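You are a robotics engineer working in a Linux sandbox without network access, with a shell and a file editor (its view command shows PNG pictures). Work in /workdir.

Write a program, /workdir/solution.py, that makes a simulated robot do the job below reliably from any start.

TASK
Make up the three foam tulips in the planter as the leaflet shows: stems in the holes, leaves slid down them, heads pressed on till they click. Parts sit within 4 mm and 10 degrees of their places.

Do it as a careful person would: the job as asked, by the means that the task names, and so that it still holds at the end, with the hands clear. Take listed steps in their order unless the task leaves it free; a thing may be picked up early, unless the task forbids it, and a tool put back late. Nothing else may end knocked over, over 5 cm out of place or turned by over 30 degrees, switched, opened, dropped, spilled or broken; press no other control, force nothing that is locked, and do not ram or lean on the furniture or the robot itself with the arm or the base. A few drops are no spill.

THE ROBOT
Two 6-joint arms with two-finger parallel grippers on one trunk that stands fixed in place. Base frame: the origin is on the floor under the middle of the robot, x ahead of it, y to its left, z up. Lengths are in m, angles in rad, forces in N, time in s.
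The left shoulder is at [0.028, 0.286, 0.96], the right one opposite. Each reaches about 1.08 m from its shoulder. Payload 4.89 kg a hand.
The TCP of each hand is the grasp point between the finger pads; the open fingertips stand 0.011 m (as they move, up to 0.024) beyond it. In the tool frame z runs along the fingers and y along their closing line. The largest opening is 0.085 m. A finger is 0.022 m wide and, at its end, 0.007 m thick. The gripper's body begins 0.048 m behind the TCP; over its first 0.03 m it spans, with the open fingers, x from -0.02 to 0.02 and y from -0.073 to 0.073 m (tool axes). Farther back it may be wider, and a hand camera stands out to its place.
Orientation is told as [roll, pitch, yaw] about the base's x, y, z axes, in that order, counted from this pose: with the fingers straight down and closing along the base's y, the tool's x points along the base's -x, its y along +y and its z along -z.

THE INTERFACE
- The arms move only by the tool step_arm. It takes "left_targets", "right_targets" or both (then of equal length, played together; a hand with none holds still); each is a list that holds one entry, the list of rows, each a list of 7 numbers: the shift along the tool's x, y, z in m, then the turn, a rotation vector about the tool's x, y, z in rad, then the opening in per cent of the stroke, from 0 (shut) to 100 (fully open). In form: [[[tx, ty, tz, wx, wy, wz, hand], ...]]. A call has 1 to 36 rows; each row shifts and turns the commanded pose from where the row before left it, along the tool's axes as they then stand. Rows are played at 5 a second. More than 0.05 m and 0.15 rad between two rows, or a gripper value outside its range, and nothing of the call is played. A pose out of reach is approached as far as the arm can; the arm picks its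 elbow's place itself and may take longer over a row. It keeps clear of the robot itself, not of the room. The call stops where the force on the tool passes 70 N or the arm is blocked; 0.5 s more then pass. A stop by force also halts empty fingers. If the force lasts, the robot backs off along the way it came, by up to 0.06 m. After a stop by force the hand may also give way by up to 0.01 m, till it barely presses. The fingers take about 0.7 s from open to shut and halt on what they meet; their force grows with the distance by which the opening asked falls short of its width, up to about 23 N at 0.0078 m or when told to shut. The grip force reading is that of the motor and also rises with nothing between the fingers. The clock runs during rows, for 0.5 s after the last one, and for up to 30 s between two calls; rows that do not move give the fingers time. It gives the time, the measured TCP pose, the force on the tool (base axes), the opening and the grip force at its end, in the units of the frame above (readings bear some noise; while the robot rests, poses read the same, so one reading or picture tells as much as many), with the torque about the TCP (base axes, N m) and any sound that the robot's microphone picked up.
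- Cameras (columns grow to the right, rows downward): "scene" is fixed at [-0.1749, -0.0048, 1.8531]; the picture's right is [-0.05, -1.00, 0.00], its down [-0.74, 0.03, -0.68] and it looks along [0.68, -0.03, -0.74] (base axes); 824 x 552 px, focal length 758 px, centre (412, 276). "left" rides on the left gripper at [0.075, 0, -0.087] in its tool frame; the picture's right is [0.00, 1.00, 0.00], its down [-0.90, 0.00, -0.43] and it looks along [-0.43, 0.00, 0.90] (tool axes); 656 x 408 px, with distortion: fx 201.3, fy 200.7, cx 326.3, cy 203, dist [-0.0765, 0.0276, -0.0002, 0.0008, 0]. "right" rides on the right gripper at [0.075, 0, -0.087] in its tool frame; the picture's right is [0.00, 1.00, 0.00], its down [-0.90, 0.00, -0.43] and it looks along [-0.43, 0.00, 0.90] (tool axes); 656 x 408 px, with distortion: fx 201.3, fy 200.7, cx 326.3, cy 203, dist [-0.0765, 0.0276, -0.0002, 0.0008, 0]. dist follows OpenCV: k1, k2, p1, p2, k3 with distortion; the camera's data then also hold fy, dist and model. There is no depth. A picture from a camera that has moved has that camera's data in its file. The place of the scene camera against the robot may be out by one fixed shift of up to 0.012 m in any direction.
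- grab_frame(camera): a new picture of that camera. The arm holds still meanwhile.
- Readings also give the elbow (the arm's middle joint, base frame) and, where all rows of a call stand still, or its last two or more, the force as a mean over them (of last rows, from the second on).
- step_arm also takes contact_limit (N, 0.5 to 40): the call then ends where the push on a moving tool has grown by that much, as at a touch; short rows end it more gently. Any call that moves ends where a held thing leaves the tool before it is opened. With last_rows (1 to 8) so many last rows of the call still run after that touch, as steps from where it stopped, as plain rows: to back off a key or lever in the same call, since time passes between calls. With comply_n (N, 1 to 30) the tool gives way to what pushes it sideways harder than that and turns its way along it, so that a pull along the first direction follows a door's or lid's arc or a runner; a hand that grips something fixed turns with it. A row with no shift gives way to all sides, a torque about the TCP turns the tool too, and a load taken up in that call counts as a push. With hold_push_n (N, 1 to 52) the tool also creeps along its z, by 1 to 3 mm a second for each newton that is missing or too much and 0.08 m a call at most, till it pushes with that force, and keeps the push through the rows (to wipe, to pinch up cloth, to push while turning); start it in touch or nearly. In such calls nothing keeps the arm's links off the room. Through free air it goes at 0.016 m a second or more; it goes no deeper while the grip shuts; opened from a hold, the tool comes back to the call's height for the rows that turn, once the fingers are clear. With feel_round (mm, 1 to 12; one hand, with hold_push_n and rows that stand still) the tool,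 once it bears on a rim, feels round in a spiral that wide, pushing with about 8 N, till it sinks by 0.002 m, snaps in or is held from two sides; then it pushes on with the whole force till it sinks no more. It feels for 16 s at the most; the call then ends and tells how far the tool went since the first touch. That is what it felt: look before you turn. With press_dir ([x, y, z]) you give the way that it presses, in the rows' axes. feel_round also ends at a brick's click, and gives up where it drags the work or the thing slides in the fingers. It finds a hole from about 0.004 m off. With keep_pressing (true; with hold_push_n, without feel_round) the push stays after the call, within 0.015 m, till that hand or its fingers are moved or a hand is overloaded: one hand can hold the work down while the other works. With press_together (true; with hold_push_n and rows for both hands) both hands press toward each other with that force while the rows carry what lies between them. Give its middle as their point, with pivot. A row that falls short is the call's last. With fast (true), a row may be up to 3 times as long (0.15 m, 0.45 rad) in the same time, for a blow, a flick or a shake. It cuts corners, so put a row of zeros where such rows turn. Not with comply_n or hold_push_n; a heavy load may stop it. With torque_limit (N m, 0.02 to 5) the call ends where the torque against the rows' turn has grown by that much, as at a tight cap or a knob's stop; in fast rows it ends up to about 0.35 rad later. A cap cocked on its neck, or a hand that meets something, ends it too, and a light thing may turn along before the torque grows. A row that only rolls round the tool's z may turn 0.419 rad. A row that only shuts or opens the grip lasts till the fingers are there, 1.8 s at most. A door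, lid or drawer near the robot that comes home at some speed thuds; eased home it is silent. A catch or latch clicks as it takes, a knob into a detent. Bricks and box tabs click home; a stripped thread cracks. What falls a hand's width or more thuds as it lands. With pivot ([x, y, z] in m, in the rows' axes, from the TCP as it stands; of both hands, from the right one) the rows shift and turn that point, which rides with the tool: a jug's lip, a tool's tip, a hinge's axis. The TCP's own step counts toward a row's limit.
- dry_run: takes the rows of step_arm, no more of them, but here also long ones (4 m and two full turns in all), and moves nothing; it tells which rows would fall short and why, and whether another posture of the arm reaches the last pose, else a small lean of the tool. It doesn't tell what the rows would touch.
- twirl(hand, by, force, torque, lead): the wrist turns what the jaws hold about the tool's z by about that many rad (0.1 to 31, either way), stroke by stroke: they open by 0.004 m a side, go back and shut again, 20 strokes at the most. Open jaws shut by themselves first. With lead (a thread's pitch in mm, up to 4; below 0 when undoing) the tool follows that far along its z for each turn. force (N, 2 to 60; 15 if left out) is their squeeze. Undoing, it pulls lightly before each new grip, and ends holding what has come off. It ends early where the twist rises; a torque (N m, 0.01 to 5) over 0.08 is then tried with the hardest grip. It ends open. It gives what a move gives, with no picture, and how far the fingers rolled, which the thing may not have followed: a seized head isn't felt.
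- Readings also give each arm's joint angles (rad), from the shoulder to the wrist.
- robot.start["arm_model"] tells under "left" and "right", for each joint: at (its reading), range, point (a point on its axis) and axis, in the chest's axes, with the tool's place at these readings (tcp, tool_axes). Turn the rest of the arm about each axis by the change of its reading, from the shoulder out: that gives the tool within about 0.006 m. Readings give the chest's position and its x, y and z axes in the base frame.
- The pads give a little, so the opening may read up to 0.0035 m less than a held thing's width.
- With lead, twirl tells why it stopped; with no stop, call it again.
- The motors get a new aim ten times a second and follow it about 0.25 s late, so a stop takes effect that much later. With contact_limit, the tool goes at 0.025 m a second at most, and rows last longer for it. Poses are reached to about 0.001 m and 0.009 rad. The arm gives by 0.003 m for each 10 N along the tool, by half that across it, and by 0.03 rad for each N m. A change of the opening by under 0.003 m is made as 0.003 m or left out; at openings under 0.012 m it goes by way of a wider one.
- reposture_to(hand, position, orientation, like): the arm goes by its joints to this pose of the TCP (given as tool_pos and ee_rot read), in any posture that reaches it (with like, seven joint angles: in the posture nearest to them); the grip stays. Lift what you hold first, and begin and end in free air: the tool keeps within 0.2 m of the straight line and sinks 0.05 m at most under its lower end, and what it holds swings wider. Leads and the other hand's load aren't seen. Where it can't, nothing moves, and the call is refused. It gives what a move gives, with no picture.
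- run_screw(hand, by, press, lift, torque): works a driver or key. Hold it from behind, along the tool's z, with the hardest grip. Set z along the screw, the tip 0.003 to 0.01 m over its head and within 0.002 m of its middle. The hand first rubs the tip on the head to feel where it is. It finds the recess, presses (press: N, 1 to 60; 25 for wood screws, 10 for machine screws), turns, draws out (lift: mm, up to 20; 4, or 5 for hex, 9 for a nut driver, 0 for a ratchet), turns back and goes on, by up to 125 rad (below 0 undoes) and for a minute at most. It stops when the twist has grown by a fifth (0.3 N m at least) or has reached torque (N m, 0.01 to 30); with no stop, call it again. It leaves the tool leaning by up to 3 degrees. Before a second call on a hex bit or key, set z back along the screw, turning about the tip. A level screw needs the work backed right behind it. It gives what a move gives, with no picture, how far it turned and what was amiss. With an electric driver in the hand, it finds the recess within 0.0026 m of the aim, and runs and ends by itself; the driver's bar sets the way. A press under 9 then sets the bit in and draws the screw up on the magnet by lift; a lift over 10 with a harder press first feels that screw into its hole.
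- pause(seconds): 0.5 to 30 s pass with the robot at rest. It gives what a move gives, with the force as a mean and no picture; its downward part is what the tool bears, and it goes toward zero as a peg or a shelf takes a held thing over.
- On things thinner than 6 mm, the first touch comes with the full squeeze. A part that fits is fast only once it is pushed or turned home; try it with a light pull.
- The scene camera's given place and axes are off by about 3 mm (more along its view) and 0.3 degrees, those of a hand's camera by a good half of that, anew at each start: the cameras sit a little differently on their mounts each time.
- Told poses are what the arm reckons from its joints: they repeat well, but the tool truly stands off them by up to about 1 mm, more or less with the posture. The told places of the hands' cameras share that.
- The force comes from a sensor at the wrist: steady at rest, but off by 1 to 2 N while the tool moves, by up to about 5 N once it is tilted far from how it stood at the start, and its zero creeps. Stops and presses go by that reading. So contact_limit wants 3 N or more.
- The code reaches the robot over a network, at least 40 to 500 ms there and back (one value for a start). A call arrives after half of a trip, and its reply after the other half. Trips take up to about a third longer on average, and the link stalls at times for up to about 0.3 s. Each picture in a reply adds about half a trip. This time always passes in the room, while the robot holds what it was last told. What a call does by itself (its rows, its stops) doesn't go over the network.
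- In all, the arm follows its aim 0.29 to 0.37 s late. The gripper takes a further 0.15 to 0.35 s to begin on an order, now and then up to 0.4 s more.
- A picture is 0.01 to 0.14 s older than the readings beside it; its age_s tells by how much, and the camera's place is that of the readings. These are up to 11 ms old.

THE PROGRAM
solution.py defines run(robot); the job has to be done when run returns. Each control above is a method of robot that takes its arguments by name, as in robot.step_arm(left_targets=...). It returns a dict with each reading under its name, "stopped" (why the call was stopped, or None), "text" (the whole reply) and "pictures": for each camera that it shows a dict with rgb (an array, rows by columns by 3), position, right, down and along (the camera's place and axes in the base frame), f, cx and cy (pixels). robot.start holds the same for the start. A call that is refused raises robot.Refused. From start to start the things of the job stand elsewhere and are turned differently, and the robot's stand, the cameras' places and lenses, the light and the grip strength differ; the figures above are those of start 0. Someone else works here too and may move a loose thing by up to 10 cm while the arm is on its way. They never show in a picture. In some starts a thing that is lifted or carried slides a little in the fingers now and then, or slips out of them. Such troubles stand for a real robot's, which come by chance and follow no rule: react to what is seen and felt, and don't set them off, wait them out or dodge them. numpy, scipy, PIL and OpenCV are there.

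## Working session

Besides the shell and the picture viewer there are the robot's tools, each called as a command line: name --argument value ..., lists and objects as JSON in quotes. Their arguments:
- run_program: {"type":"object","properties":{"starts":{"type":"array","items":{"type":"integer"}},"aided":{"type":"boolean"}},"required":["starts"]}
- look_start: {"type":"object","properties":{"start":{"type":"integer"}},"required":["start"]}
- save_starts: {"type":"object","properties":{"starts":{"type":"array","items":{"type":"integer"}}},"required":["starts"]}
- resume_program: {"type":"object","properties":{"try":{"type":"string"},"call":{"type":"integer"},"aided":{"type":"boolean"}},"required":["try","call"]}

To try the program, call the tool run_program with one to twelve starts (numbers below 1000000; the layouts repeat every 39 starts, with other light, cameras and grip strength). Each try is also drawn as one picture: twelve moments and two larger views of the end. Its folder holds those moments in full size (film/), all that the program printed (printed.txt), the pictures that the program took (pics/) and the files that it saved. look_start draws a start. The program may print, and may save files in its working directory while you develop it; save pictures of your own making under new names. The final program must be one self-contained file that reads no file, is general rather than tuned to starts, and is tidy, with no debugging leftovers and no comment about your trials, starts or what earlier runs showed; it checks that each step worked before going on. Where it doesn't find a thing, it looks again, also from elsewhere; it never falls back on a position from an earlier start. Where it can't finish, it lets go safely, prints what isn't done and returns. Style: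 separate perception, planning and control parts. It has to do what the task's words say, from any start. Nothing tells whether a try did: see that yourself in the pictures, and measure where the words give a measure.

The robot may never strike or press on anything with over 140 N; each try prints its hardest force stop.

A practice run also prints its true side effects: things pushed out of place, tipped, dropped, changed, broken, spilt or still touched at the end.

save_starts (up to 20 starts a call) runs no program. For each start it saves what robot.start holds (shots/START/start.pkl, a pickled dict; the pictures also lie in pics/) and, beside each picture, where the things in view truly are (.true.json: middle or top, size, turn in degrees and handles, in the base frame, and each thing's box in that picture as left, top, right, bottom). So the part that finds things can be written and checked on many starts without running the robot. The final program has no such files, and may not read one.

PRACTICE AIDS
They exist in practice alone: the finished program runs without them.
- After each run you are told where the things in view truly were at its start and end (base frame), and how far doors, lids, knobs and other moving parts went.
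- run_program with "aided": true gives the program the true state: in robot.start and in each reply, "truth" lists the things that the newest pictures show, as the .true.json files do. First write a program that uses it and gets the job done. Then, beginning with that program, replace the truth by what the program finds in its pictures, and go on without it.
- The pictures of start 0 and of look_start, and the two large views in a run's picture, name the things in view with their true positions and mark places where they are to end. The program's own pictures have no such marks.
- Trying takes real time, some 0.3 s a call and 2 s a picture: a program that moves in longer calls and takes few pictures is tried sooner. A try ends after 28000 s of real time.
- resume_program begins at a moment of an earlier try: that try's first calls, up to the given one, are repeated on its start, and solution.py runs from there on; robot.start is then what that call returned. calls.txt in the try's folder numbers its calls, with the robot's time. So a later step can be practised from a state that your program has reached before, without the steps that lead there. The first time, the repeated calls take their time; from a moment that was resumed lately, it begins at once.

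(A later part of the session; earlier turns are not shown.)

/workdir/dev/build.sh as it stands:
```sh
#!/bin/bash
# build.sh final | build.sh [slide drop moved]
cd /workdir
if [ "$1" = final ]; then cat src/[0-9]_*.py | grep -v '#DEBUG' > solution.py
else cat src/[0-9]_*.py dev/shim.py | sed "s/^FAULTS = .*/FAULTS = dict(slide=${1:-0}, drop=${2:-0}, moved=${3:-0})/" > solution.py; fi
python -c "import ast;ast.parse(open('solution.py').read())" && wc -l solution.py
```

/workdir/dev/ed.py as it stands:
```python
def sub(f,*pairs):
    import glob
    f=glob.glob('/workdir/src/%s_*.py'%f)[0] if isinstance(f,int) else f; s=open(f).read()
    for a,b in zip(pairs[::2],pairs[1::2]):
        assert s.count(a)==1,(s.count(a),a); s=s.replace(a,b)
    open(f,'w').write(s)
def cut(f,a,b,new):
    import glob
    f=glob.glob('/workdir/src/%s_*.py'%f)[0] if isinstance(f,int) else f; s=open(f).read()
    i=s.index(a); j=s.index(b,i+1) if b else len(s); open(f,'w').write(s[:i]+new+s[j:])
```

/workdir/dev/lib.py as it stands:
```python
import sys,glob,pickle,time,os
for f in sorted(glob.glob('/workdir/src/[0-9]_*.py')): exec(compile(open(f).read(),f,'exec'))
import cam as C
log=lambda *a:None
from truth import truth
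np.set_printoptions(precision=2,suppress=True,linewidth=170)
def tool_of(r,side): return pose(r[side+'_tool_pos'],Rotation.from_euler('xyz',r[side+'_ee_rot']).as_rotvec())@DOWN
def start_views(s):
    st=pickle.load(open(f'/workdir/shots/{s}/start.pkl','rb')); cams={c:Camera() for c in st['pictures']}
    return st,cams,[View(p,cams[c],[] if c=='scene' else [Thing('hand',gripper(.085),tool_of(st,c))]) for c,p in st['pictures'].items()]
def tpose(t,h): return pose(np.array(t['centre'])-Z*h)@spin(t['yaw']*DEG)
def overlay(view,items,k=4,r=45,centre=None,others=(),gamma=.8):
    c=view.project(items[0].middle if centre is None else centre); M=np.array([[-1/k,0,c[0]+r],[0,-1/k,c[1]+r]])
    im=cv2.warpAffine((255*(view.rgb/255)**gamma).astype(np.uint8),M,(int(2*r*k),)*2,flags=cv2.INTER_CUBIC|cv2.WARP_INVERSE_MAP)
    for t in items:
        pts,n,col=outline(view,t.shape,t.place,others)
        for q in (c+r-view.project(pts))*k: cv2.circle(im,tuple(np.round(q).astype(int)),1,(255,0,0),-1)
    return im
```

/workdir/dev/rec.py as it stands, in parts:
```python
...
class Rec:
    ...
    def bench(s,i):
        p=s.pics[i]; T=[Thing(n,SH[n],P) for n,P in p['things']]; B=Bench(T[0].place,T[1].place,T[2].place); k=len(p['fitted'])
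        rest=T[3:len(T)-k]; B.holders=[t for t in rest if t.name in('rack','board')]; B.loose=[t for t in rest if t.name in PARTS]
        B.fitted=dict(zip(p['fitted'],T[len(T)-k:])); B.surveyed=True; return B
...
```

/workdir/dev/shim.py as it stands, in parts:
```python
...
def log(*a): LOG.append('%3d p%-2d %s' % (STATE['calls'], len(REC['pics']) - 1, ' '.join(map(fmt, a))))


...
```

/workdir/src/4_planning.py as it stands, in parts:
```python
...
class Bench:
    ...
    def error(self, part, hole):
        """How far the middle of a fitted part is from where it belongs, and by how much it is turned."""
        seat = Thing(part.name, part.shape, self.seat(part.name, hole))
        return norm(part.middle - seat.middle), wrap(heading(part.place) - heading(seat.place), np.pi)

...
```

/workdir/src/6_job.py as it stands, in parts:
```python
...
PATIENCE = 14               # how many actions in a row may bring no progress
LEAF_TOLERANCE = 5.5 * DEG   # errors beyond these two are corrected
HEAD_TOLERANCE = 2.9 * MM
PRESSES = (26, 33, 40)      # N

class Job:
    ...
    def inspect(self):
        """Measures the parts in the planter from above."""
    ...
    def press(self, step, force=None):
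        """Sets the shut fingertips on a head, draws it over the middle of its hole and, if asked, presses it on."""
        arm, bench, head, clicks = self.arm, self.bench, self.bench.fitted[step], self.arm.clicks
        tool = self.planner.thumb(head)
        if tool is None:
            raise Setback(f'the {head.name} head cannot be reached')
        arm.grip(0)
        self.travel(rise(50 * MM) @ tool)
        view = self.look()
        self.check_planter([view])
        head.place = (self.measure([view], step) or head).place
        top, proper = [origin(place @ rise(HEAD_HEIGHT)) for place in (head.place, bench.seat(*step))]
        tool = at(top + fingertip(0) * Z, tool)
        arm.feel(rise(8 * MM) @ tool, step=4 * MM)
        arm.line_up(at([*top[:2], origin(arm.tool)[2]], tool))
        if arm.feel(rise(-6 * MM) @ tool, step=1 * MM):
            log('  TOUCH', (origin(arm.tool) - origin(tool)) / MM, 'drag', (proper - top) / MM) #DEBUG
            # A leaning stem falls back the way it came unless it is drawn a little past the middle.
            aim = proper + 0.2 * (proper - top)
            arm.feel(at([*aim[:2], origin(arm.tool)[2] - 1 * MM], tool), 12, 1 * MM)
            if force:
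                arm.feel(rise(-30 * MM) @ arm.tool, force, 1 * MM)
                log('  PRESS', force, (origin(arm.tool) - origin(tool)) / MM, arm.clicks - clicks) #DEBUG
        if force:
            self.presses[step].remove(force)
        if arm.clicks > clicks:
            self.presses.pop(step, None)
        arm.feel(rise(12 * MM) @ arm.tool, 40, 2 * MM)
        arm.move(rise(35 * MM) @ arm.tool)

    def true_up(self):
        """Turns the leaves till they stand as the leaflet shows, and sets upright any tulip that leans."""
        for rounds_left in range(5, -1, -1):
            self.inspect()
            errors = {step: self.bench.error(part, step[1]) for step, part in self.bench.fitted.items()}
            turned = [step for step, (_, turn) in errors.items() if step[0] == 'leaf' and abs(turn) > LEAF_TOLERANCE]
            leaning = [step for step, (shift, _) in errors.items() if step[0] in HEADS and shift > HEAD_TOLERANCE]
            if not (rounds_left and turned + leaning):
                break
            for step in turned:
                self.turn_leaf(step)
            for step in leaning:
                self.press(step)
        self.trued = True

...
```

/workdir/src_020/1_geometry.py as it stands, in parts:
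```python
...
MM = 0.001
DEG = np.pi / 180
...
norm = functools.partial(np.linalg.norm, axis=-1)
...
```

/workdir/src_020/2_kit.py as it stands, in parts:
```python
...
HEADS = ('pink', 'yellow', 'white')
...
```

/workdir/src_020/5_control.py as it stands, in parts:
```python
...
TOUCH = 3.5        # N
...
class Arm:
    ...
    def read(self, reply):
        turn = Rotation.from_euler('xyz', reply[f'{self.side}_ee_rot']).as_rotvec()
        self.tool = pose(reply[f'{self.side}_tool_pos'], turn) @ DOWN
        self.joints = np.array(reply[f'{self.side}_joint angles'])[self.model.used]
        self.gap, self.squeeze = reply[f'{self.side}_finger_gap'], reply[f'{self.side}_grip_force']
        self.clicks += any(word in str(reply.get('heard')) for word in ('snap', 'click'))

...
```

```bash
cd /workdir/dev && cat > t52.py <<'EOF'
from rec import *
import re
out=[]
for d in sorted(glob.glob('/workdir/runs/0[12][0145]_start*')):
    n=os.path.basename(d)
    if n[:3] not in ('014','015','020','021'): continue
    L=open(d+'/log.txt').read(); R=Rec(n); lines=L.split('\n')
    for k,l in enumerate(lines):
        m=re.match(r'\s*(\d+) p(\d+)\s+TOUCH \[(.*?)\] drag \[(.*?)\]',l)
        if not m: continue
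        i=int(m.group(2)); drag=np.array(m.group(4).split(),float)[:2]; who=re.findall(r"measure \('(\w+)', (\d)\)",'\n'.join(lines[k-6:k]))
        if not who or who[-1][0]!='yellow' or i+1>=len(R.pics): continue
        def off(i):
            T=R.pics[i]['truth']; pl=[t for t in T if 'planter' in t['name']]; hs=[t for t in T if 'head' in t['name']]
            if not pl or not hs: return np.array([np.nan]*2)
            pl=np.array(pl[0]['centre']); return (np.array(min(hs,key=lambda t:norm(np.array(t['centre'])[:2]-pl[:2]))['centre'])-pl)[:2]*1e3
        a,b=off(i),off(i+1); u=drag/norm(drag); v=np.array([-u[1],u[0]])
        mv=lines[k+1]; pressed='PRESS' in ' '.join(lines[k+1:k+5])
        out.append((norm(drag),n,'before %5.1f %5.1f after %5.1f %5.1f'%(a@u,a@v,b@u,b@v),'P' if pressed else ' ',re.search(r'e \[.*?\]',mv).group(0),re.search(r'F \[.*?\]',mv).group(0),'stop' in mv, u.round(1)))
for o in sorted(out,key=first): print('%.1f'%o[0],*o[1:])
EOF
python t52.py; grep -n -B8 -A8 "TOUCH" /workdir/runs/021_start87/log.txt | tail -42 | cut -c1-170
```

```text
0.9 015_start31 before   0.0   0.0 after   2.8  -0.6 P e [0.2 -0.1 0.9] F [0.3 0.2 2.7] False [ 0.8 -0.5]
1.3 015_start28 before  -0.9  -1.1 after  -1.8  -3.1 P e [-0.0 -0.3 1.0] F [-0.5 -0.1 2.2] False [ 1.  -0.1]
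2.0 020_start26 before  -2.7   0.9 after  -1.3   0.4 P e [-0.4 -0.3 1.0] F [0.9 -0.3 2.7] False [0.4 0.9]
2.2 014_start94 before  -2.9   0.8 after  -1.4   2.5 P e [0.0 0.0 0.7] F [-0.4 0.0 3.4] False [1.  0.3]
2.3 015_start36 before  -2.6   1.5 after  -1.2   1.9 P e [-0.7 -0.0 1.0] F [-0.3 0.8 3.2] False [0.9 0.5]
2.4 014_start90 before  -2.2   0.5 after  -1.2   0.7 P e [-0.6 -0.2 0.8] F [0.4 -0.6 2.7] False [0.3 1. ]
2.4 021_start80 before  -2.0   1.0 after  -4.0   1.0 P e [-0.6 0.2 0.8] F [1.0 -0.6 3.9] False [1. 0.]
2.5 014_start78 before  -2.2   0.2 after  -1.1   2.8 P e [-0.6 -0.9 1.0] F [-0.1 -0.5 2.9] False [0.4 0.9]
2.5 021_start60 before  -2.2  -0.2 after  -0.3  -1.4 P e [-0.2 -0.4 0.7] F [-0.3 -0.6 2.8] False [0.5 0.9]
2.7 014_start93 before  -2.2   0.4 after  -1.0  -0.3 P e [-0.0 0.7 1.0] F [0.2 0.0 2.4] False [ 1.  -0.3]
2.8 021_start83 before  -1.5   1.6 after   0.7   1.2 P e [-1.0 0.1 0.9] F [0.2 0.3 2.9] False [0.3 1. ]
2.9 021_start87 before  -3.0   0.2 after  -3.0   0.2   e [-0.5 0.5 0.7] F [0.3 0.4 2.9] False [1.  0.1]
3.1 014_start95 before  -2.7   1.0 after  -1.3   2.7 P e [-1.1 0.0 1.0] F [1.3 -0.1 1.3] False [0.4 0.9]
3.1 014_start96 before  -3.1   0.7 after  -0.9   0.5   e [-0.6 -0.0 0.9] F [-0.4 -1.3 3.5] False [0.9 0.5]
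3.3 021_start87 before  -3.6   0.2 after  -2.4   1.8 P e [0.2 0.2 0.6] F [-0.2 -0.4 3.0] False [0.8 0.6]
3.4 020_start30 before  -3.1  -0.3 after  -1.4  -1.7 P e [-0.1 0.4 0.9] F [0.3 -0.3 4.1] False [0.4 0.9]
3.4 020_start33 before  -2.9  -0.9 after  -0.1  -3.2 P e [-0.5 -0.1 1.0] F [0.0 -0.2 3.9] False [-0.3 -1. ]
3.5 015_start27 before  -2.6   1.0 after   1.0   2.6 P e [0.5 -0.3 0.9] F [0.0 0.5 3.2] False [-0.9  0.4]
3.5 020_start53 before  -1.0   0.0 after   3.0  -0.1 P e [-0.2 0.1 1.1] F [0.5 0.1 2.6] False [-1. -0.]
3.5 014_start97 before  -1.3   0.6 after   2.2  -0.3 P e [-0.7 -0.5 1.0] F [0.8 0.1 1.7] False [0.3 0.9]
3.6 015_start33 before  -3.5   2.0 after  -2.5   3.7   e [-0.0 -0.8 0.8] F [0.0 -0.5 3.3] False [0.9 0.5]
3.7 015_start33 before  -4.4   1.0 after  -3.6  -1.9   e [-0.6 -0.7 0.4] F [0.1 -0.5 3.2] False [ 1.  -0.2]
3.8 015_start35 before  -2.9   0.9 after  -4.1   0.2   e [-0.5 0.0 0.8] F [-0.6 -0.3 3.4] False [1.  0.3]
3.8 015_start35 before  -4.1  -0.0 after   1.2   0.7   e [-0.8 -0.1 1.1] F [-0.8 -0.4 3.2] False [1.  0.2]
3.9 014_start88 before  -3.6   0.4 after  -2.9   1.2 P e [-0.4 -0.4 0.9] F [-0.1 0.6 3.2] False [0.8 0.6]
3.9 014_start91 before  -2.4  -1.4 after  -2.4  -1.4 P e [0.0 -0.3 1.0] F [0.7 0.3 2.8] False [-1.  -0.3]
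4.0 015_start35 before  -4.1   1.0 after  -1.6   2.6 P e [-0.1 0.1 0.9] F [-0.8 -0.5 2.9] False [0.5 0.9]
4.1 014_start96 before  -4.5   0.1 after  -2.2   2.3   e [-1.0 0.4 0.4] F [-0.5 -1.6 4.0] False [0.4 0.9]
4.1 015_start32 before  -3.0  -0.1 after   1.0   0.0 P e [0.1 -0.2 1.1] F [0.7 -0.4 2.4] False [-1.  0.]
4.1 020_start46 before  -3.9  -1.1 after   1.0   0.3   e [0.3 0.1 0.7] F [-0.1 -0.1 3.0] False [-0.3 -1. ]
4.3 020_start46 before  -3.5   0.6 after  -3.7  -1.6 P e [0.5 -0.2 0.6] F [0.0 0.4 3.1] False [-0.4 -0.9]
4.3 015_start33 before  -3.9   1.2 after   1.0   1.7   e [0.1 0.7 0.8] F [0.0 -0.3 2.4] False [0.9 0.5]
4.6 020_start37 before  -2.8   1.5 after  -1.2  -0.8 P e [0.1 -0.6 0.6] F [0.3 0.0 2.2] False [-0.2  1. ]
4.7 020_start25 before  -4.4   0.9 after   1.4   0.2 P e [0.3 -0.2 0.6] F [0.0 1.3 3.2] False [0.8 0.6]
4.7 020_start101 before  -5.0   0.1 after  -2.0   2.0 P e [-0.5 0.9 0.6] F [-1.5 1.0 3.7] False [1. 0.]
4.7 020_start40 before  -3.6   0.1 after   1.4  -0.3 P e [-0.9 -0.0 0.7] F [0.1 0.4 2.3] False [ 0.8 -0.5]
4.7 015_start33 before  -5.0  -1.2 after  -3.6  -1.7 P e [-0.7 -0.0 0.8] F [0.2 -0.3 2.7] False [ 0.9 -0.4]
5.0 014_start100 before  -4.3   1.4 after  -2.2   2.1 P e [-0.5 0.1 0.6] F [0.3 0.5 4.2] False [0.7 0.7]
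5.1 021_start82 before  -3.0  -1.0 after   1.4  -0.2 P e [0.3 -0.7 0.6] F [0.5 -0.4 3.0] False [-0.8  0.6]
5.3 021_start102 before  -5.8  -0.4 after   0.9  -0.5 P e [-0.1 -0.6 0.6] F [-0.4 0.3 2.3] False [ 0.5 -0.9]
5.3 021_start84 before  -3.2  -0.2 after   2.2  -0.2 P e [0.2 -0.4 0.8] F [1.5 -0.7 1.8] False [-0.9  0.4]
5.4 020_start38 before  -4.1  -1.2 after  -1.0  -1.8 P e [0.2 -0.1 0.8] F [0.6 0.2 1.5] False [-0.9 -0.5]
5.4 015_start34 before  -4.0   0.1 after   1.0  -1.0 P e [-0.3 -0.3 0.7] F [-0.5 0.3 2.7] False [1. 0.]
5.5 021_start98 before  -5.1   0.2 after   0.0   0.0 P e [0.2 -0.3 0.5] F [-0.5 0.8 2.6] False [ 1.  -0.2]
6.1 015_start25 before  -3.9  -1.2 after   2.2   0.2 P e [-0.7 -0.2 1.0] F [-0.1 0.7 4.3] False [-0.9  0.5]
6.2 021_start86 before  -5.0  -0.8 after   1.0  -1.0 P e [0.1 0.0 1.1] F [0.5 -0.2 3.2] False [ 0. -1.]
6.4 014_start89 before  -5.0   0.5 after   0.2   3.6 P e [-0.2 -0.4 0.9] F [0.1 0.9 2.3] False [-0.9  0.5]
6.5 021_start99 before  -5.1   0.5 after  -2.6   1.8 P e [-0.4 -0.3 0.9] F [0.2 0.3 2.8] False [-0.3  1. ]
7.4 020_start42 before  -5.8   0.0 after   2.2   0.2 P e [-0.6 -0.2 0.8] F [0.9 -0.4 2.2] False [-0.9  0.5]
7.6 015_start26 before  -6.2   1.8 after   0.5   1.3 P e [0.5 -0.1 1.3] F [0.2 0.1 3.3] False [0.4 0.9]
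8.6 014_start96 before  -6.1  -0.6 after   4.4  -0.9 P e [0.3 0.1 0.9] F [0.0 -0.4 3.7] False [-0.3 -1. ]
9.1 021_start107 before  -5.7   2.9 after   2.7   1.6 P e [0.7 -0.6 1.1] F [0.1 0.1 2.9] False [0.2 1. ]
317-244 p67   PRESS 26 [2.2 -0.1 0.7] 1
318-245 p67     mv 7 40 e [-1.2 -0.3 -1.4] 0.44 F [-0.4 0.4 -0.6] gap 0.00 22.40 t 539.50  
319-246 p67     mv 4  e [0.0 0.0 0.4] 0.11 F [-0.6 0.5 -0.4] gap 0.00 21.90 t 541.20  
320-246 p67 PICK <yellow e[-0.0 -1.2 -1.4] t0.8/0.0> 0.05 slant 0.00 w 34.50
321-247 p67     mv 2  e [0.0 0.0 -0.1] 0.00 F [-0.4 0.2 -0.7] gap 46.10 0.10 t 543.50  
322-248 p67     mv 10  e [0.4 -0.3 -0.5] 0.18 F [-0.4 0.1 0.5] gap 46.10 0.10 t 546.50  
--
347-267 p72     mv 2  e [0.0 0.0 -0.2] 0.00 F [-0.4 0.4 -0.7] gap 0.00 33.90 t 579.90  
348-268 p72     mv 5  e [-0.3 0.2 -0.2] 0.59 F [0.2 0.7 -0.6] gap 0.00 33.40 t 581.80  
349-269 p73   planter 0.84 [-0.4 -0.1 -0.0] -0.33
350-269 p73   measure ('yellow', 1) 0.75 [1.0] <yellow e[0.4 -1.5 -1.1] t1.0/1.0> off 2.71 -0.00
351-270 p73     mv 11 3.50 e [-0.8 -0.2 0.3] 0.31 F [-0.7 0.2 0.4] gap 0.00 34.20 t 585.20  
352-271 p73     mv 2  e [1.0 0.3 0.1] 0.38 F [-0.2 0.2 0.5] gap 0.00 33.80 t 586.40  
353-272 p73     mv 2  e [0.0 -0.0 0.2] 0.43 F [-0.4 -0.1 0.1] gap 0.00 33.80 t 587.70  
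354-273 p73     mv 15 3.50 e [-0.3 -0.5 8.1] 0.42 F [0.3 0.2 0.9] gap 0.00 34.10 t 590.50 stopped in row 11 (right hand): the force on the tool changed by as much as 
355:273 p73   TOUCH [-0.3 -0.5 2.1] drag [2.6 2.0 0.0]
356-274 p73     mv 5 12 e [0.2 0.2 0.6] 0.20 F [-0.2 -0.4 3.0] gap 0.00 32.00 t 592.30  
357-275 p73     mv 31 26 e [0.4 1.1 28.6] 0.40 F [0.1 -0.1 4.7] gap 0.00 33.80 t 596.50 stopped in row 18 (right hand): the force on the tool changed by as much as snap
358-275 p73   PRESS 26 [3.6 3.7 0.3] 1
359-276 p73     mv 7 40 e [-0.2 -1.3 -0.7] 0.49 F [0.2 0.8 -0.6] gap 0.00 33.60 t 598.80  
360-277 p73     mv 4  e [0.4 0.0 0.0] 0.00 F [0.1 0.6 -0.7] gap 0.00 33.60 t 600.40  
361-278 p73     mv 15  e [-0.5 0.7 -0.5] 0.22 F [-0.1 0.0 -0.1] gap 0.00 33.90 t 604.70  
362-280 p74     mv 21  e [-0.1 -0.8 -0.2] 0.26 F [0.1 0.5 -0.2] gap 0.00 33.90 t 610.50  
363-282 p75     mv 36  e [-0.2 0.3 -0.5] 0.48 F [0.1 0.3 0.1] gap 0.00 33.70 t 619.30  
--
372-284 p76   measure ('pink', 0) 0.80 [1.0 1.0 1.0] <pink e[0.4 -1.0 -0.2] t0.7/1.0> off 1.58 -0.01
373-284 p76   measure ('white', 2) 0.73 [1.0 1.0 1.0] <white e[-0.7 -1.5 -0.0] t0.8/1.0> off 1.86 -0.00
374-284 p76   measure ('yellow', 1) 0.82 [1.0 1.0 1.0] <yellow e[-0.4 -1.5 -0.4] t1.2/1.0> off 2.93 0.00
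375-285 p76     mv 4  e [-0.0 -0.4 -0.1] 0.35 F [-0.2 0.1 0.3] gap 0.00 33.90 t 624.60  
376-286 p77   planter 0.72 [0.3 0.8 0.0] -0.18
377-286 p77   measure ('yellow', 1) 0.79 [1.0] <yellow e[0.1 -1.9 -0.4] t0.9/1.0> off 2.40 0.00
378-287 p77     mv 11 3.50 e [0.5 -0.4 -0.0] 0.48 F [-0.4 1.1 0.3] gap 0.00 33.70 t 628.10  
379-288 p77     mv 14 3.50 e [1.1 -0.4 7.0] 0.33 F [0.1 0.3 0.9] gap 0.00 33.60 t 630.80 stopped in row 10 (right hand): the force on the tool changed by as much as 
380:288 p77   TOUCH [1.1 -0.4 1.0] drag [2.9 0.2 0.3]
381-289 p77     mv 3 12 e [-0.5 0.5 0.7] 0.42 F [0.3 0.4 2.9] gap 0.00 33.60 t 632.30  
382-290 p77     mv 7 40 e [-0.3 -0.1 -0.4] 0.06 F [-0.5 0.1 -0.6] gap 0.00 33.80 t 634.50  
383-291 p77     mv 4  e [0.4 0.2 -0.3] 0.00 F [-0.1 0.2 -0.9] gap 0.00 33.70 t 636.10  
384-292 p77     mv 21  e [0.6 0.4 0.2] 0.34 F [0.0 0.4 0.3] gap 0.00 34.10 t 641.60  
385-294 p78     mv 21  e [-0.1 -0.8 -0.0] 0.38 F [0.0 0.1 -0.6] gap 0.00 33.40 t 647.40  
386-296 p79     mv 36  e [-0.2 0.3 0.2] 0.42 F [0.1 0.7 -0.4] gap 0.00 33.40 t 656.20  
387-297 p79     mv 2  e [-0.2 0.2 0.3] 0.34 F [-0.1 0.7 -0.8] gap 0.00 34.20 t 657.40  
388-298 p80   planter 0.83 [0.1 0.3 0.0] 0.04
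```

```bash
cd /workdir && cat > /tmp/e2.py <<'EOF'
import sys; sys.path.insert(0,'/workdir/dev')
from ed import *
sub(6,"""LEAF_TOLERANCE = 5.5 * DEG   # errors beyond these two are corrected
HEAD_TOLERANCE = 2.9 * MM
""","""LEAF_TOLERANCE = 5.5 * DEG  # errors beyond these two are corrected
HEAD_TOLERANCE = 2.1 * MM
""",
"""            aim = proper + 0.2 * (proper - top)
""","""            aim = proper + (proper - top) * min(0.5, 1.1 * MM / norm(proper - top))
""",
"""        for rounds_left in range(5, -1, -1):
            self.inspect()
            errors = {step: self.bench.error(part, step[1]) for step, part in self.bench.fitted.items()}
""","""        for ease in np.linspace(0, 1, 9):
            self.inspect()
            errors = {step: self.bench.error(part, step[1]) for step, part in self.bench.fitted.items()}
""",
"""            leaning = [step for step, (shift, _) in errors.items() if step[0] in HEADS and shift > HEAD_TOLERANCE]
            if not (rounds_left and turned + leaning):
""","""            leaning = [step for step, (shift, _) in errors.items()
                       if step[0] in HEADS and shift > HEAD_TOLERANCE + ease * MM]
            if ease == 1 or not turned + leaning:
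""")
EOF
python /tmp/e2.py && dev/build.sh 0.1 0.15 0.08
```

```text
2141 solution.py
```

run_program --starts '[117,118,120,124,127,128,129,130,131,132]' --aided true

```text
start 117: the program ran to its end; ended at 1463 s after 655 calls; force stops 0; side effects: none; picture: runs/022_start117/film.png
truly, at the start (base frame, m): tulip planter middle [0.744, -0.089, 0.749], turned -50.0 degrees; tulip stem middle [0.847, -0.215, 0.796], turned -71.0 degrees; tulip stem middle [0.905, -0.195, 0.796], turned -71.0 degrees; tulip stem middle [0.964, -0.175, 0.796], turned -71.0 degrees; tulip leaf sleeve middle [0.465, 0.163, 0.757], turned -10.0 degrees; tulip leaf sleeve middle [0.625, -0.079, 0.757], turned 128.0 degrees; tulip leaf sleeve middle [0.601, -0.118, 0.757], turned -50.0 degrees; tulip head middle [0.531, 0.246, 0.75], turned -90.0 degrees; tulip head middle [0.654, -0.003, 0.738], turned -173.0 degrees; tulip head middle [0.666, -0.164, 0.75], turned -104.0 degrees; leaflet middle [0.768, 0.117, 0.853], turned -44.0 degrees; leaf board middle [0.506, 0.096, 0.733], turned -45.0 degrees; flower board middle [0.581, 0.022, 0.73], turned -45.0 degrees; stem rack middle [0.904, -0.194, 0.736], turned -71.0 degrees
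truly, at the end (base frame, m): tulip planter middle [0.744, -0.089, 0.749], turned -50.0 degrees; tulip stem middle [0.712, -0.05, 0.798], turned -49.0 degrees; tulip stem middle [0.775, -0.127, 0.798], turned -65.0 degrees; tulip stem middle [0.744, -0.089, 0.818], turned -75.0 degrees; tulip leaf sleeve middle [0.744, -0.088, 0.813], turned -166.0 degrees; tulip leaf sleeve middle [0.776, -0.127, 0.813], turned 13.0 degrees; tulip leaf sleeve middle [0.712, -0.05, 0.813], turned 12.0 degrees; tulip head middle [0.71, -0.051, 0.884], turned 145.0 degrees; tulip head middle [0.744, -0.089, 0.904], turned -104.0 degrees; tulip head middle [0.775, -0.128, 0.884], turned -105.0 degrees
Setback: the stem part is not in the hand
Setback: the stem part is no longer where it was
Setback: a move was stopped in row 13 (right hand): the held thing left the tool
Setback: the pink part is not in the hand
Setback: the pink part is not in the hand
Setback: there is nowhere to put the pink part
Setback: a move was stopped in row 9 (right hand): the held thing left the tool
Setback: the pink part is not in the hand
Setback: the pink part is no longer where it was
The three tulips are made up.

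start 118: the program ran to its end; ended at 1201 s after 502 calls; force stops 0; side effects: none; picture: runs/022_start118/film.png
truly, at the start (base frame, m): tulip planter middle [0.688, -0.157, 0.749], turned -143.0 degrees; tulip stem middle [0.844, -0.397, 0.796], turned -58.0 degrees; tulip stem middle [0.897, -0.364, 0.796], turned -58.0 degrees; tulip stem middle [0.949, -0.33, 0.796], turned -58.0 degrees; tulip leaf sleeve middle [0.643, 0.126, 0.757], turned -9.0 degrees; tulip leaf sleeve middle [0.448, 0.016, 0.757], turned -148.0 degrees; tulip leaf sleeve middle [0.546, 0.158, 0.757], turned -11.0 degrees; tulip head middle [0.544, -0.111, 0.76], turned 111.0 degrees; tulip head middle [0.763, -0.282, 0.75], turned 9.0 degrees; tulip head middle [0.754, -0.379, 0.75], turned -91.0 degrees; leaf board middle [0.542, -0.01, 0.733], turned -45.0 degrees; flower board middle [0.616, -0.084, 0.73], turned -45.0 degrees
truly, at the end (base frame, m): tulip planter middle [0.688, -0.157, 0.749], turned -143.0 degrees; tulip stem middle [0.648, -0.188, 0.798], turned -92.0 degrees; tulip stem middle [0.727, -0.127, 0.798], turned -32.0 degrees; tulip stem middle [0.688, -0.158, 0.818], turned 141.0 degrees; tulip leaf sleeve middle [0.689, -0.157, 0.813], turned -83.0 degrees; tulip leaf sleeve middle [0.648, -0.187, 0.813], turned -80.0 degrees; tulip leaf sleeve middle [0.728, -0.127, 0.813], turned -81.0 degrees; tulip head middle [0.726, -0.127, 0.884], turned 107.0 degrees; tulip head middle [0.688, -0.16, 0.904], turned 29.0 degrees; tulip head middle [0.647, -0.189, 0.884], turned -80.0 degrees
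Setback: the stem part is not in the hand
Setback: the stem part is not in the hand
Setback: the leaf part is no longer where it was
Setback: the leaf part is not in the hand
Setback: the leaf part is not in the hand
Setback: the fingers missed the leaf part
The three tulips are made up.

start 120: the program ran to its end; ended at 2026 s after 662 calls; force stops 0; side effects: none; picture: runs/022_start120/film.png
truly, at the start (base frame, m): tulip planter middle [0.75, -0.095, 0.749], turned -44.0 degrees; tulip stem middle [0.802, -0.266, 0.796], turned -54.0 degrees; tulip stem middle [0.852, -0.229, 0.796], turned -54.0 degrees; tulip stem middle [0.902, -0.193, 0.796], turned -54.0 degrees; tulip leaf sleeve middle [0.681, -0.191, 0.757], turned -23.0 degrees; tulip leaf sleeve middle [0.456, 0.064, 0.767], turned 91.0 degrees; tulip leaf sleeve middle [0.422, 0.12, 0.757], turned 35.0 degrees; tulip head middle [0.633, -0.043, 0.737], turned -145.0 degrees; tulip head middle [0.746, -0.22, 0.75], turned -138.0 degrees; tulip head middle [0.621, -0.11, 0.75], turned -164.0 degrees; leaf board middle [0.535, 0.103, 0.733], turned -45.0 degrees; flower board middle [0.594, 0.018, 0.73], turned -38.0 degrees; leaflet middle [0.863, 0.048, 0.853], turned -44.0 degrees; stem rack middle [0.85, -0.228, 0.736], turned -54.0 degrees
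truly, at the end (base frame, m): tulip planter middle [0.75, -0.095, 0.749], turned -44.0 degrees; tulip stem middle [0.75, -0.097, 0.818], turned 1.0 degrees; tulip stem middle [0.714, -0.061, 0.798], turned -178.0 degrees; tulip stem middle [0.728, -0.078, 0.78], turned -116.0 degrees; tulip leaf sleeve middle [0.681, -0.191, 0.757], turned -23.0 degrees; tulip leaf sleeve middle [0.456, 0.064, 0.767], turned 91.0 degrees; tulip leaf sleeve middle [0.422, 0.12, 0.757], turned 35.0 degrees; tulip head middle [1.006, -0.29, 0.737], turned -56.0 degrees; tulip head middle [0.525, 0.277, 0.75], turned -108.0 degrees; tulip head middle [0.891, -0.348, 0.75], turned 170.0 degrees
Setback: the stem part is no longer where it was
Setback: the stem part is not in the hand
Setback: the stem part is not in the hand
Setback: the stem part is not in the hand
Setback: the stem part is not in the hand
Stopping: no more progress is being made
Not done: the stem of tulip 3 is not fitted; the leaf of tulip 1 is not fitted; the leaf of tulip 3 is not fitted; the leaf of tulip 2 is not fitted; the pink head of tulip 1 is not fitted; the white head of tulip 3 is not fitted; the yellow head of tulip 2 is not fitted.

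start 124: the program ran to its end; ended at 617 s after 304 calls; force stops 0; side effects: none; picture: runs/022_start124/film.png
truly, at the start (base frame, m): tulip planter middle [0.731, -0.062, 0.749], turned -51.0 degrees; tulip stem middle [0.802, -0.301, 0.796], turned -40.0 degrees; tulip stem middle [0.842, -0.253, 0.796], turned -40.0 degrees; tulip stem middle [0.882, -0.206, 0.796], turned -40.0 degrees; tulip leaf sleeve middle [0.429, 0.147, 0.757], turned -81.0 degrees; tulip leaf sleeve middle [0.595, -0.099, 0.757], turned 137.0 degrees; tulip leaf sleeve middle [0.549, 0.209, 0.729], turned 161.0 degrees; tulip head middle [0.74, -0.204, 0.75], turned -23.0 degrees; tulip head middle [0.547, 0.292, 0.75], turned -104.0 degrees; tulip head middle [0.67, -0.14, 0.75], turned 89.0 degrees; leaf board middle [0.515, 0.084, 0.733], turned -44.0 degrees; stem rack middle [0.84, -0.253, 0.736], turned -40.0 degrees; flower board middle [0.581, 0.022, 0.73], turned -45.0 degrees; leaflet middle [0.852, 0.048, 0.853], turned -47.0 degrees
truly, at the end (base frame, m): tulip planter middle [0.731, -0.062, 0.749], turned -51.0 degrees; tulip stem middle [0.762, -0.1, 0.798], turned -26.0 degrees; tulip stem middle [0.699, -0.023, 0.798], turned -17.0 degrees; tulip stem middle [0.731, -0.062, 0.818], turned -29.0 degrees; tulip leaf sleeve middle [0.731, -0.062, 0.813], turned -166.0 degrees; tulip leaf sleeve middle [0.7, -0.023, 0.813], turned 16.0 degrees; tulip leaf sleeve middle [0.763, -0.101, 0.813], turned -166.0 degrees; tulip head middle [0.698, -0.023, 0.884], turned -5.0 degrees; tulip head middle [0.731, -0.062, 0.904], turned -111.0 degrees; tulip head middle [0.761, -0.1, 0.884], turned 99.0 degrees
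The three tulips are made up.

start 127: the program ran to its end; ended at 1198 s after 434 calls; force stops 0; side effects: none; picture: runs/022_start127/film.png
truly, at the start (base frame, m): tulip planter middle [0.811, -0.226, 0.749], turned 166.0 degrees; tulip stem middle [0.902, -0.393, 0.796], turned -29.0 degrees; tulip stem middle [0.932, -0.338, 0.796], turned -29.0 degrees; tulip stem middle [0.961, -0.284, 0.796], turned -29.0 degrees; tulip leaf sleeve middle [0.478, 0.11, 0.757], turned 92.0 degrees; tulip leaf sleeve middle [0.669, 0.115, 0.757], turned -162.0 degrees; tulip leaf sleeve middle [0.502, -0.032, 0.757], turned 114.0 degrees; tulip head middle [0.737, 0.191, 0.75], turned -179.0 degrees; tulip head middle [0.639, -0.098, 0.76], turned 118.0 degrees; tulip head middle [0.566, 0.157, 0.75], turned 83.0 degrees; stem rack middle [0.93, -0.338, 0.736], turned -29.0 degrees; leaf board middle [0.577, 0.026, 0.733], turned -45.0 degrees; flower board middle [0.669, -0.083, 0.73], turned -45.0 degrees
truly, at the end (base frame, m): tulip planter middle [0.811, -0.226, 0.749], turned 166.0 degrees; tulip stem middle [0.858, -0.238, 0.798], turned -8.0 degrees; tulip stem middle [0.761, -0.214, 0.798], turned -18.0 degrees; tulip stem middle [0.81, -0.226, 0.818], turned -20.0 degrees; tulip leaf sleeve middle [0.811, -0.226, 0.813], turned 47.0 degrees; tulip leaf sleeve middle [0.762, -0.215, 0.813], turned -130.0 degrees; tulip leaf sleeve middle [0.859, -0.238, 0.813], turned -131.0 degrees; tulip head middle [0.857, -0.237, 0.884], turned 155.0 degrees; tulip head middle [0.81, -0.226, 0.904], turned -148.0 degrees; tulip head middle [0.76, -0.214, 0.884], turned 45.0 degrees
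Setback: the stem part is not in the hand
Setback: the leaf part is not in the hand
Setback: the yellow part is not in the hand
The three tulips are made up.

start 128: the program ran to its end; ended at 1300 s after 553 calls; force stops 0; side effects: none; picture: runs/022_start128/film.png
truly, at the start (base frame, m): tulip planter middle [0.737, -0.218, 0.749], turned 124.0 degrees; tulip stem middle [0.844, -0.414, 0.796], turned -36.0 degrees; tulip stem middle [0.88, -0.364, 0.796], turned -36.0 degrees; tulip stem middle [0.917, -0.314, 0.796], turned -36.0 degrees; tulip leaf sleeve middle [0.651, -0.282, 0.757], turned 63.0 degrees; tulip leaf sleeve middle [0.61, -0.222, 0.757], turned 162.0 degrees; tulip leaf sleeve middle [0.544, 0.077, 0.767], turned 106.0 degrees; tulip head middle [0.352, 0.005, 0.75], turned 152.0 degrees; tulip head middle [0.476, -0.158, 0.75], turned -176.0 degrees; tulip head middle [0.708, -0.36, 0.75], turned -41.0 degrees; leaf board middle [0.509, 0.068, 0.733], turned -45.0 degrees; flower board middle [0.545, -0.084, 0.73], turned -45.0 degrees; leaflet middle [0.805, -0.043, 0.853], turned -45.0 degrees; stem rack middle [0.879, -0.364, 0.736], turned -36.0 degrees
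truly, at the end (base frame, m): tulip planter middle [0.737, -0.218, 0.749], turned 124.0 degrees; tulip stem middle [0.709, -0.177, 0.798], turned -10.0 degrees; tulip stem middle [0.765, -0.26, 0.798], turned -32.0 degrees; tulip stem middle [0.741, -0.248, 0.818], turned -29.0 degrees; tulip leaf sleeve middle [0.734, -0.229, 0.803], turned 9.0 degrees; tulip leaf sleeve middle [0.764, -0.262, 0.814], turned 45.0 degrees; tulip leaf sleeve middle [0.708, -0.177, 0.813], turned 13.0 degrees; tulip head middle [0.764, -0.262, 0.884], turned 117.0 degrees; tulip head middle [0.763, -0.161, 0.75], turned 176.0 degrees; tulip head middle [0.709, -0.177, 0.884], turned -25.0 degrees
Setback: a move was stopped in row 5 (right hand): the held thing left the tool
Setback: a move was stopped in row 7 (right hand): the held thing left the tool
Setback: the yellow part is not in the hand
Setback: the planter may have been moved
Setback: the leaf part no longer shows in its place
Setback: the yellow part no longer shows in its place
Setback: no yellow part is to be seen
Setback: no yellow part is to be seen
Setback: no yellow part is to be seen
Setback: no yellow part is to be seen
Setback: no yellow part is to be seen
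Setback: no yellow part is to be seen
Setback: no yellow part is to be seen
Stopping: no more progress is being made
Not done: the leaf of tulip 1 is turned by 37 degrees; the leaf of tulip 2 is turned by 78 degrees; the yellow head of tulip 2 is not fitted.

start 129: the program ran to its end; ended at 1135 s after 419 calls; force stops 0; side effects: none; picture: runs/022_start129/film.png
truly, at the start (base frame, m): tulip planter middle [0.745, -0.204, 0.749], turned 100.0 degrees; tulip stem middle [0.83, -0.4, 0.796], turned -46.0 degrees; tulip stem middle [0.875, -0.357, 0.796], turned -46.0 degrees; tulip stem middle [0.919, -0.313, 0.796], turned -46.0 degrees; tulip leaf sleeve middle [0.442, 0.156, 0.757], turned 59.0 degrees; tulip leaf sleeve middle [0.456, -0.029, 0.767], turned -122.0 degrees; tulip leaf sleeve middle [0.58, 0.11, 0.757], turned 143.0 degrees; tulip head middle [0.545, -0.099, 0.76], turned 178.0 degrees; tulip head middle [0.659, -0.079, 0.75], turned -89.0 degrees; tulip head middle [0.617, -0.148, 0.75], turned -117.0 degrees; leaf board middle [0.506, 0.026, 0.733], turned -45.0 degrees; flower board middle [0.587, -0.039, 0.73], turned -43.0 degrees; leaflet middle [0.841, -0.008, 0.853], turned -45.0 degrees; stem rack middle [0.873, -0.356, 0.736], turned -46.0 degrees
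truly, at the end (base frame, m): tulip planter middle [0.745, -0.204, 0.749], turned 100.0 degrees; tulip stem middle [0.754, -0.254, 0.798], turned -39.0 degrees; tulip stem middle [0.736, -0.155, 0.798], turned -23.0 degrees; tulip stem middle [0.745, -0.206, 0.818], turned -35.0 degrees; tulip leaf sleeve middle [0.745, -0.205, 0.813], turned -16.0 degrees; tulip leaf sleeve middle [0.736, -0.155, 0.813], turned 163.0 degrees; tulip leaf sleeve middle [0.754, -0.253, 0.813], turned 162.0 degrees; tulip head middle [0.755, -0.255, 0.884], turned 165.0 degrees; tulip head middle [0.746, -0.207, 0.904], turned -92.0 degrees; tulip head middle [0.734, -0.155, 0.884], turned -125.0 degrees
Setback: the yellow part is not in the hand
Not done: the yellow head of tulip 2 is 4.1 mm from its place.

start 130: the program ran to its end; ended at 1862 s after 667 calls; force stops 0; side effects: none; picture: runs/022_start130/film.png
truly, at the start (base frame, m): tulip planter middle [0.784, -0.118, 0.749], turned -43.0 degrees; tulip stem middle [0.9, -0.402, 0.796], turned -37.0 degrees; tulip stem middle [0.938, -0.353, 0.796], turned -37.0 degrees; tulip stem middle [0.975, -0.304, 0.796], turned -37.0 degrees; tulip leaf sleeve middle [0.749, -0.202, 0.757], turned -179.0 degrees; tulip leaf sleeve middle [0.433, 0.034, 0.757], turned -41.0 degrees; tulip leaf sleeve middle [0.532, 0.009, 0.767], turned -59.0 degrees; tulip head middle [0.88, -0.21, 0.75], turned 39.0 degrees; tulip head middle [0.541, 0.139, 0.75], turned -121.0 degrees; tulip head middle [0.666, 0.132, 0.75], turned -5.0 degrees; leaf board middle [0.577, 0.026, 0.733], turned -45.0 degrees; flower board middle [0.651, -0.049, 0.73], turned -45.0 degrees
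truly, at the end (base frame, m): tulip planter middle [0.784, -0.118, 0.749], turned -43.0 degrees; tulip stem middle [0.821, -0.152, 0.798], turned -88.0 degrees; tulip stem middle [0.785, -0.119, 0.818], turned -118.0 degrees; tulip stem middle [0.748, -0.084, 0.798], turned -24.0 degrees; tulip leaf sleeve middle [0.785, -0.118, 0.813], turned -155.0 degrees; tulip leaf sleeve middle [0.748, -0.085, 0.813], turned -163.0 degrees; tulip leaf sleeve middle [0.82, -0.152, 0.813], turned 23.0 degrees; tulip head middle [0.82, -0.078, 0.745], turned 65.0 degrees; tulip head middle [0.541, 0.139, 0.75], turned -121.0 degrees; tulip head middle [0.666, 0.132, 0.75], turned -5.0 degrees
Setback: the stem part is not in the hand
Setback: the stem part is not in the hand
Setback: the leaf part is not in the hand
Setback: the leaf part is not in the hand
Setback: the leaf part is not in the hand
Setback: the leaf part is no longer where it was
Setback: no pink part is to be seen
Setback: no pink part is to be seen
Setback: no pink part is to be seen
Setback: no pink part is to be seen
Setback: no pink part is to be seen
Setback: no pink part is to be seen
Setback: no pink part is to be seen
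Setback: no pink part is to be seen
Setback: no pink part is to be seen
Setback: no pink part is to be seen
Setback: no pink part is to be seen
Setback: no pink part is to be seen
Stopping: no more progress is being made
Not done: the pink head of tulip 1 is not fitted; the white head of tulip 3 is not fitted; the yellow head of tulip 2 is not fitted.

start 131: the program ran to its end; ended at 1195 s after 473 calls; force stops 0; side effects: none; picture: runs/022_start131/film.png
truly, at the start (base frame, m): tulip planter middle [0.712, -0.104, 0.749], turned -45.0 degrees; tulip stem middle [0.792, -0.351, 0.796], turned -38.0 degrees; tulip stem middle [0.83, -0.302, 0.796], turned -38.0 degrees; tulip stem middle [0.869, -0.254, 0.796], turned -38.0 degrees; tulip leaf sleeve middle [0.362, 0.123, 0.729], turned -141.0 degrees; tulip leaf sleeve middle [0.544, 0.221, 0.757], turned 90.0 degrees; tulip leaf sleeve middle [0.436, 0.134, 0.767], turned 126.0 degrees; tulip head middle [0.591, -0.092, 0.75], turned 156.0 degrees; tulip head middle [0.747, -0.272, 0.75], turned 163.0 degrees; tulip head middle [0.677, -0.197, 0.75], turned 47.0 degrees; leaf board middle [0.428, 0.083, 0.733], turned -38.0 degrees; flower board middle [0.545, -0.013, 0.73], turned -45.0 degrees; leaflet middle [0.805, 0.028, 0.853], turned -45.0 degrees; stem rack middle [0.829, -0.302, 0.736], turned -38.0 degrees
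truly, at the end (base frame, m): tulip planter middle [0.712, -0.104, 0.749], turned -45.0 degrees; tulip stem middle [0.711, -0.104, 0.818], turned -18.0 degrees; tulip stem middle [0.747, -0.138, 0.798], turned -18.0 degrees; tulip stem middle [0.675, -0.069, 0.798], turned -21.0 degrees; tulip leaf sleeve middle [0.747, -0.139, 0.813], turned -164.0 degrees; tulip leaf sleeve middle [0.712, -0.104, 0.813], turned 23.0 degrees; tulip leaf sleeve middle [0.676, -0.068, 0.813], turned 23.0 degrees; tulip head middle [0.674, -0.069, 0.884], turned 155.0 degrees; tulip head middle [0.71, -0.104, 0.904], turned -100.0 degrees; tulip head middle [0.745, -0.138, 0.884], turned 60.0 degrees
Setback: the leaf part is no longer where it was
Setback: a move was stopped in row 7 (right hand): the held thing left the tool
Setback: the leaf part is not in the hand
Setback: the planter may have been moved
Setback: there is no free way
The three tulips are made up.

start 132: the program ran to its end; ended at 1251 s after 510 calls; force stops 0; side effects: none; picture: runs/022_start132/film.png
truly, at the start (base frame, m): tulip planter middle [0.658, -0.115, 0.749], turned -30.0 degrees; tulip stem middle [0.815, -0.311, 0.796], turned -58.0 degrees; tulip stem middle [0.867, -0.278, 0.796], turned -58.0 degrees; tulip stem middle [0.92, -0.245, 0.796], turned -58.0 degrees; tulip leaf sleeve middle [0.429, 0.023, 0.757], turned 158.0 degrees; tulip leaf sleeve middle [0.552, 0.278, 0.757], turned 176.0 degrees; tulip leaf sleeve middle [0.498, 0.191, 0.757], turned 41.0 degrees; tulip head middle [0.541, -0.03, 0.76], turned -27.0 degrees; tulip head middle [0.819, -0.147, 0.75], turned -12.0 degrees; tulip head middle [0.772, -0.192, 0.75], turned -84.0 degrees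; leaf board middle [0.506, 0.096, 0.733], turned -45.0 degrees; flower board middle [0.576, 0.033, 0.73], turned -43.0 degrees; leaflet middle [0.864, 0.035, 0.853], turned -44.0 degrees; stem rack middle [0.866, -0.277, 0.736], turned -58.0 degrees
truly, at the end (base frame, m): tulip planter middle [0.658, -0.115, 0.749], turned -30.0 degrees; tulip stem middle [0.702, -0.14, 0.798], turned -36.0 degrees; tulip stem middle [0.742, -0.037, 0.723], turned -105.0 degrees; tulip stem middle [0.66, -0.115, 0.818], turned -38.0 degrees; tulip leaf sleeve middle [0.7, 0.199, 0.729], turned -16.0 degrees; tulip leaf sleeve middle [0.659, -0.115, 0.813], turned -3.0 degrees; tulip leaf sleeve middle [0.702, -0.14, 0.813], turned 34.0 degrees; tulip head middle [0.546, -0.033, 0.76], turned -27.0 degrees; tulip head middle [0.819, -0.147, 0.75], turned -12.0 degrees; tulip head middle [0.772, -0.192, 0.75], turned -84.0 degrees
Setback: the stem did not go in
Setback: the planter may have been moved
Setback: a move was stopped in row 13 (right hand): the held thing left the tool
Setback: the leaf part is not in the hand
Setback: a move was stopped in row 8 (right hand): the held thing left the tool
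Setback: a move was stopped in row 7 (right hand): the held thing left the tool
Setback: the leaf part is not in the hand
Setback: something is in the way of the leaf part
Setback: something is in the way of the leaf part
Setback: something is in the way of the leaf part
Setback: the leaf part is not in the hand
Setback: a move was stopped in row 32 (right hand): the held thing left the tool
Stopping: no more progress is being made
Not done: the leaf of tulip 1 is not fitted; the leaf of tulip 2 is turned by 37 degrees; the pink head of tulip 1 is not fitted; the white head of tulip 3 is not fitted; the yellow head of tulip 2 is not fitted.
```

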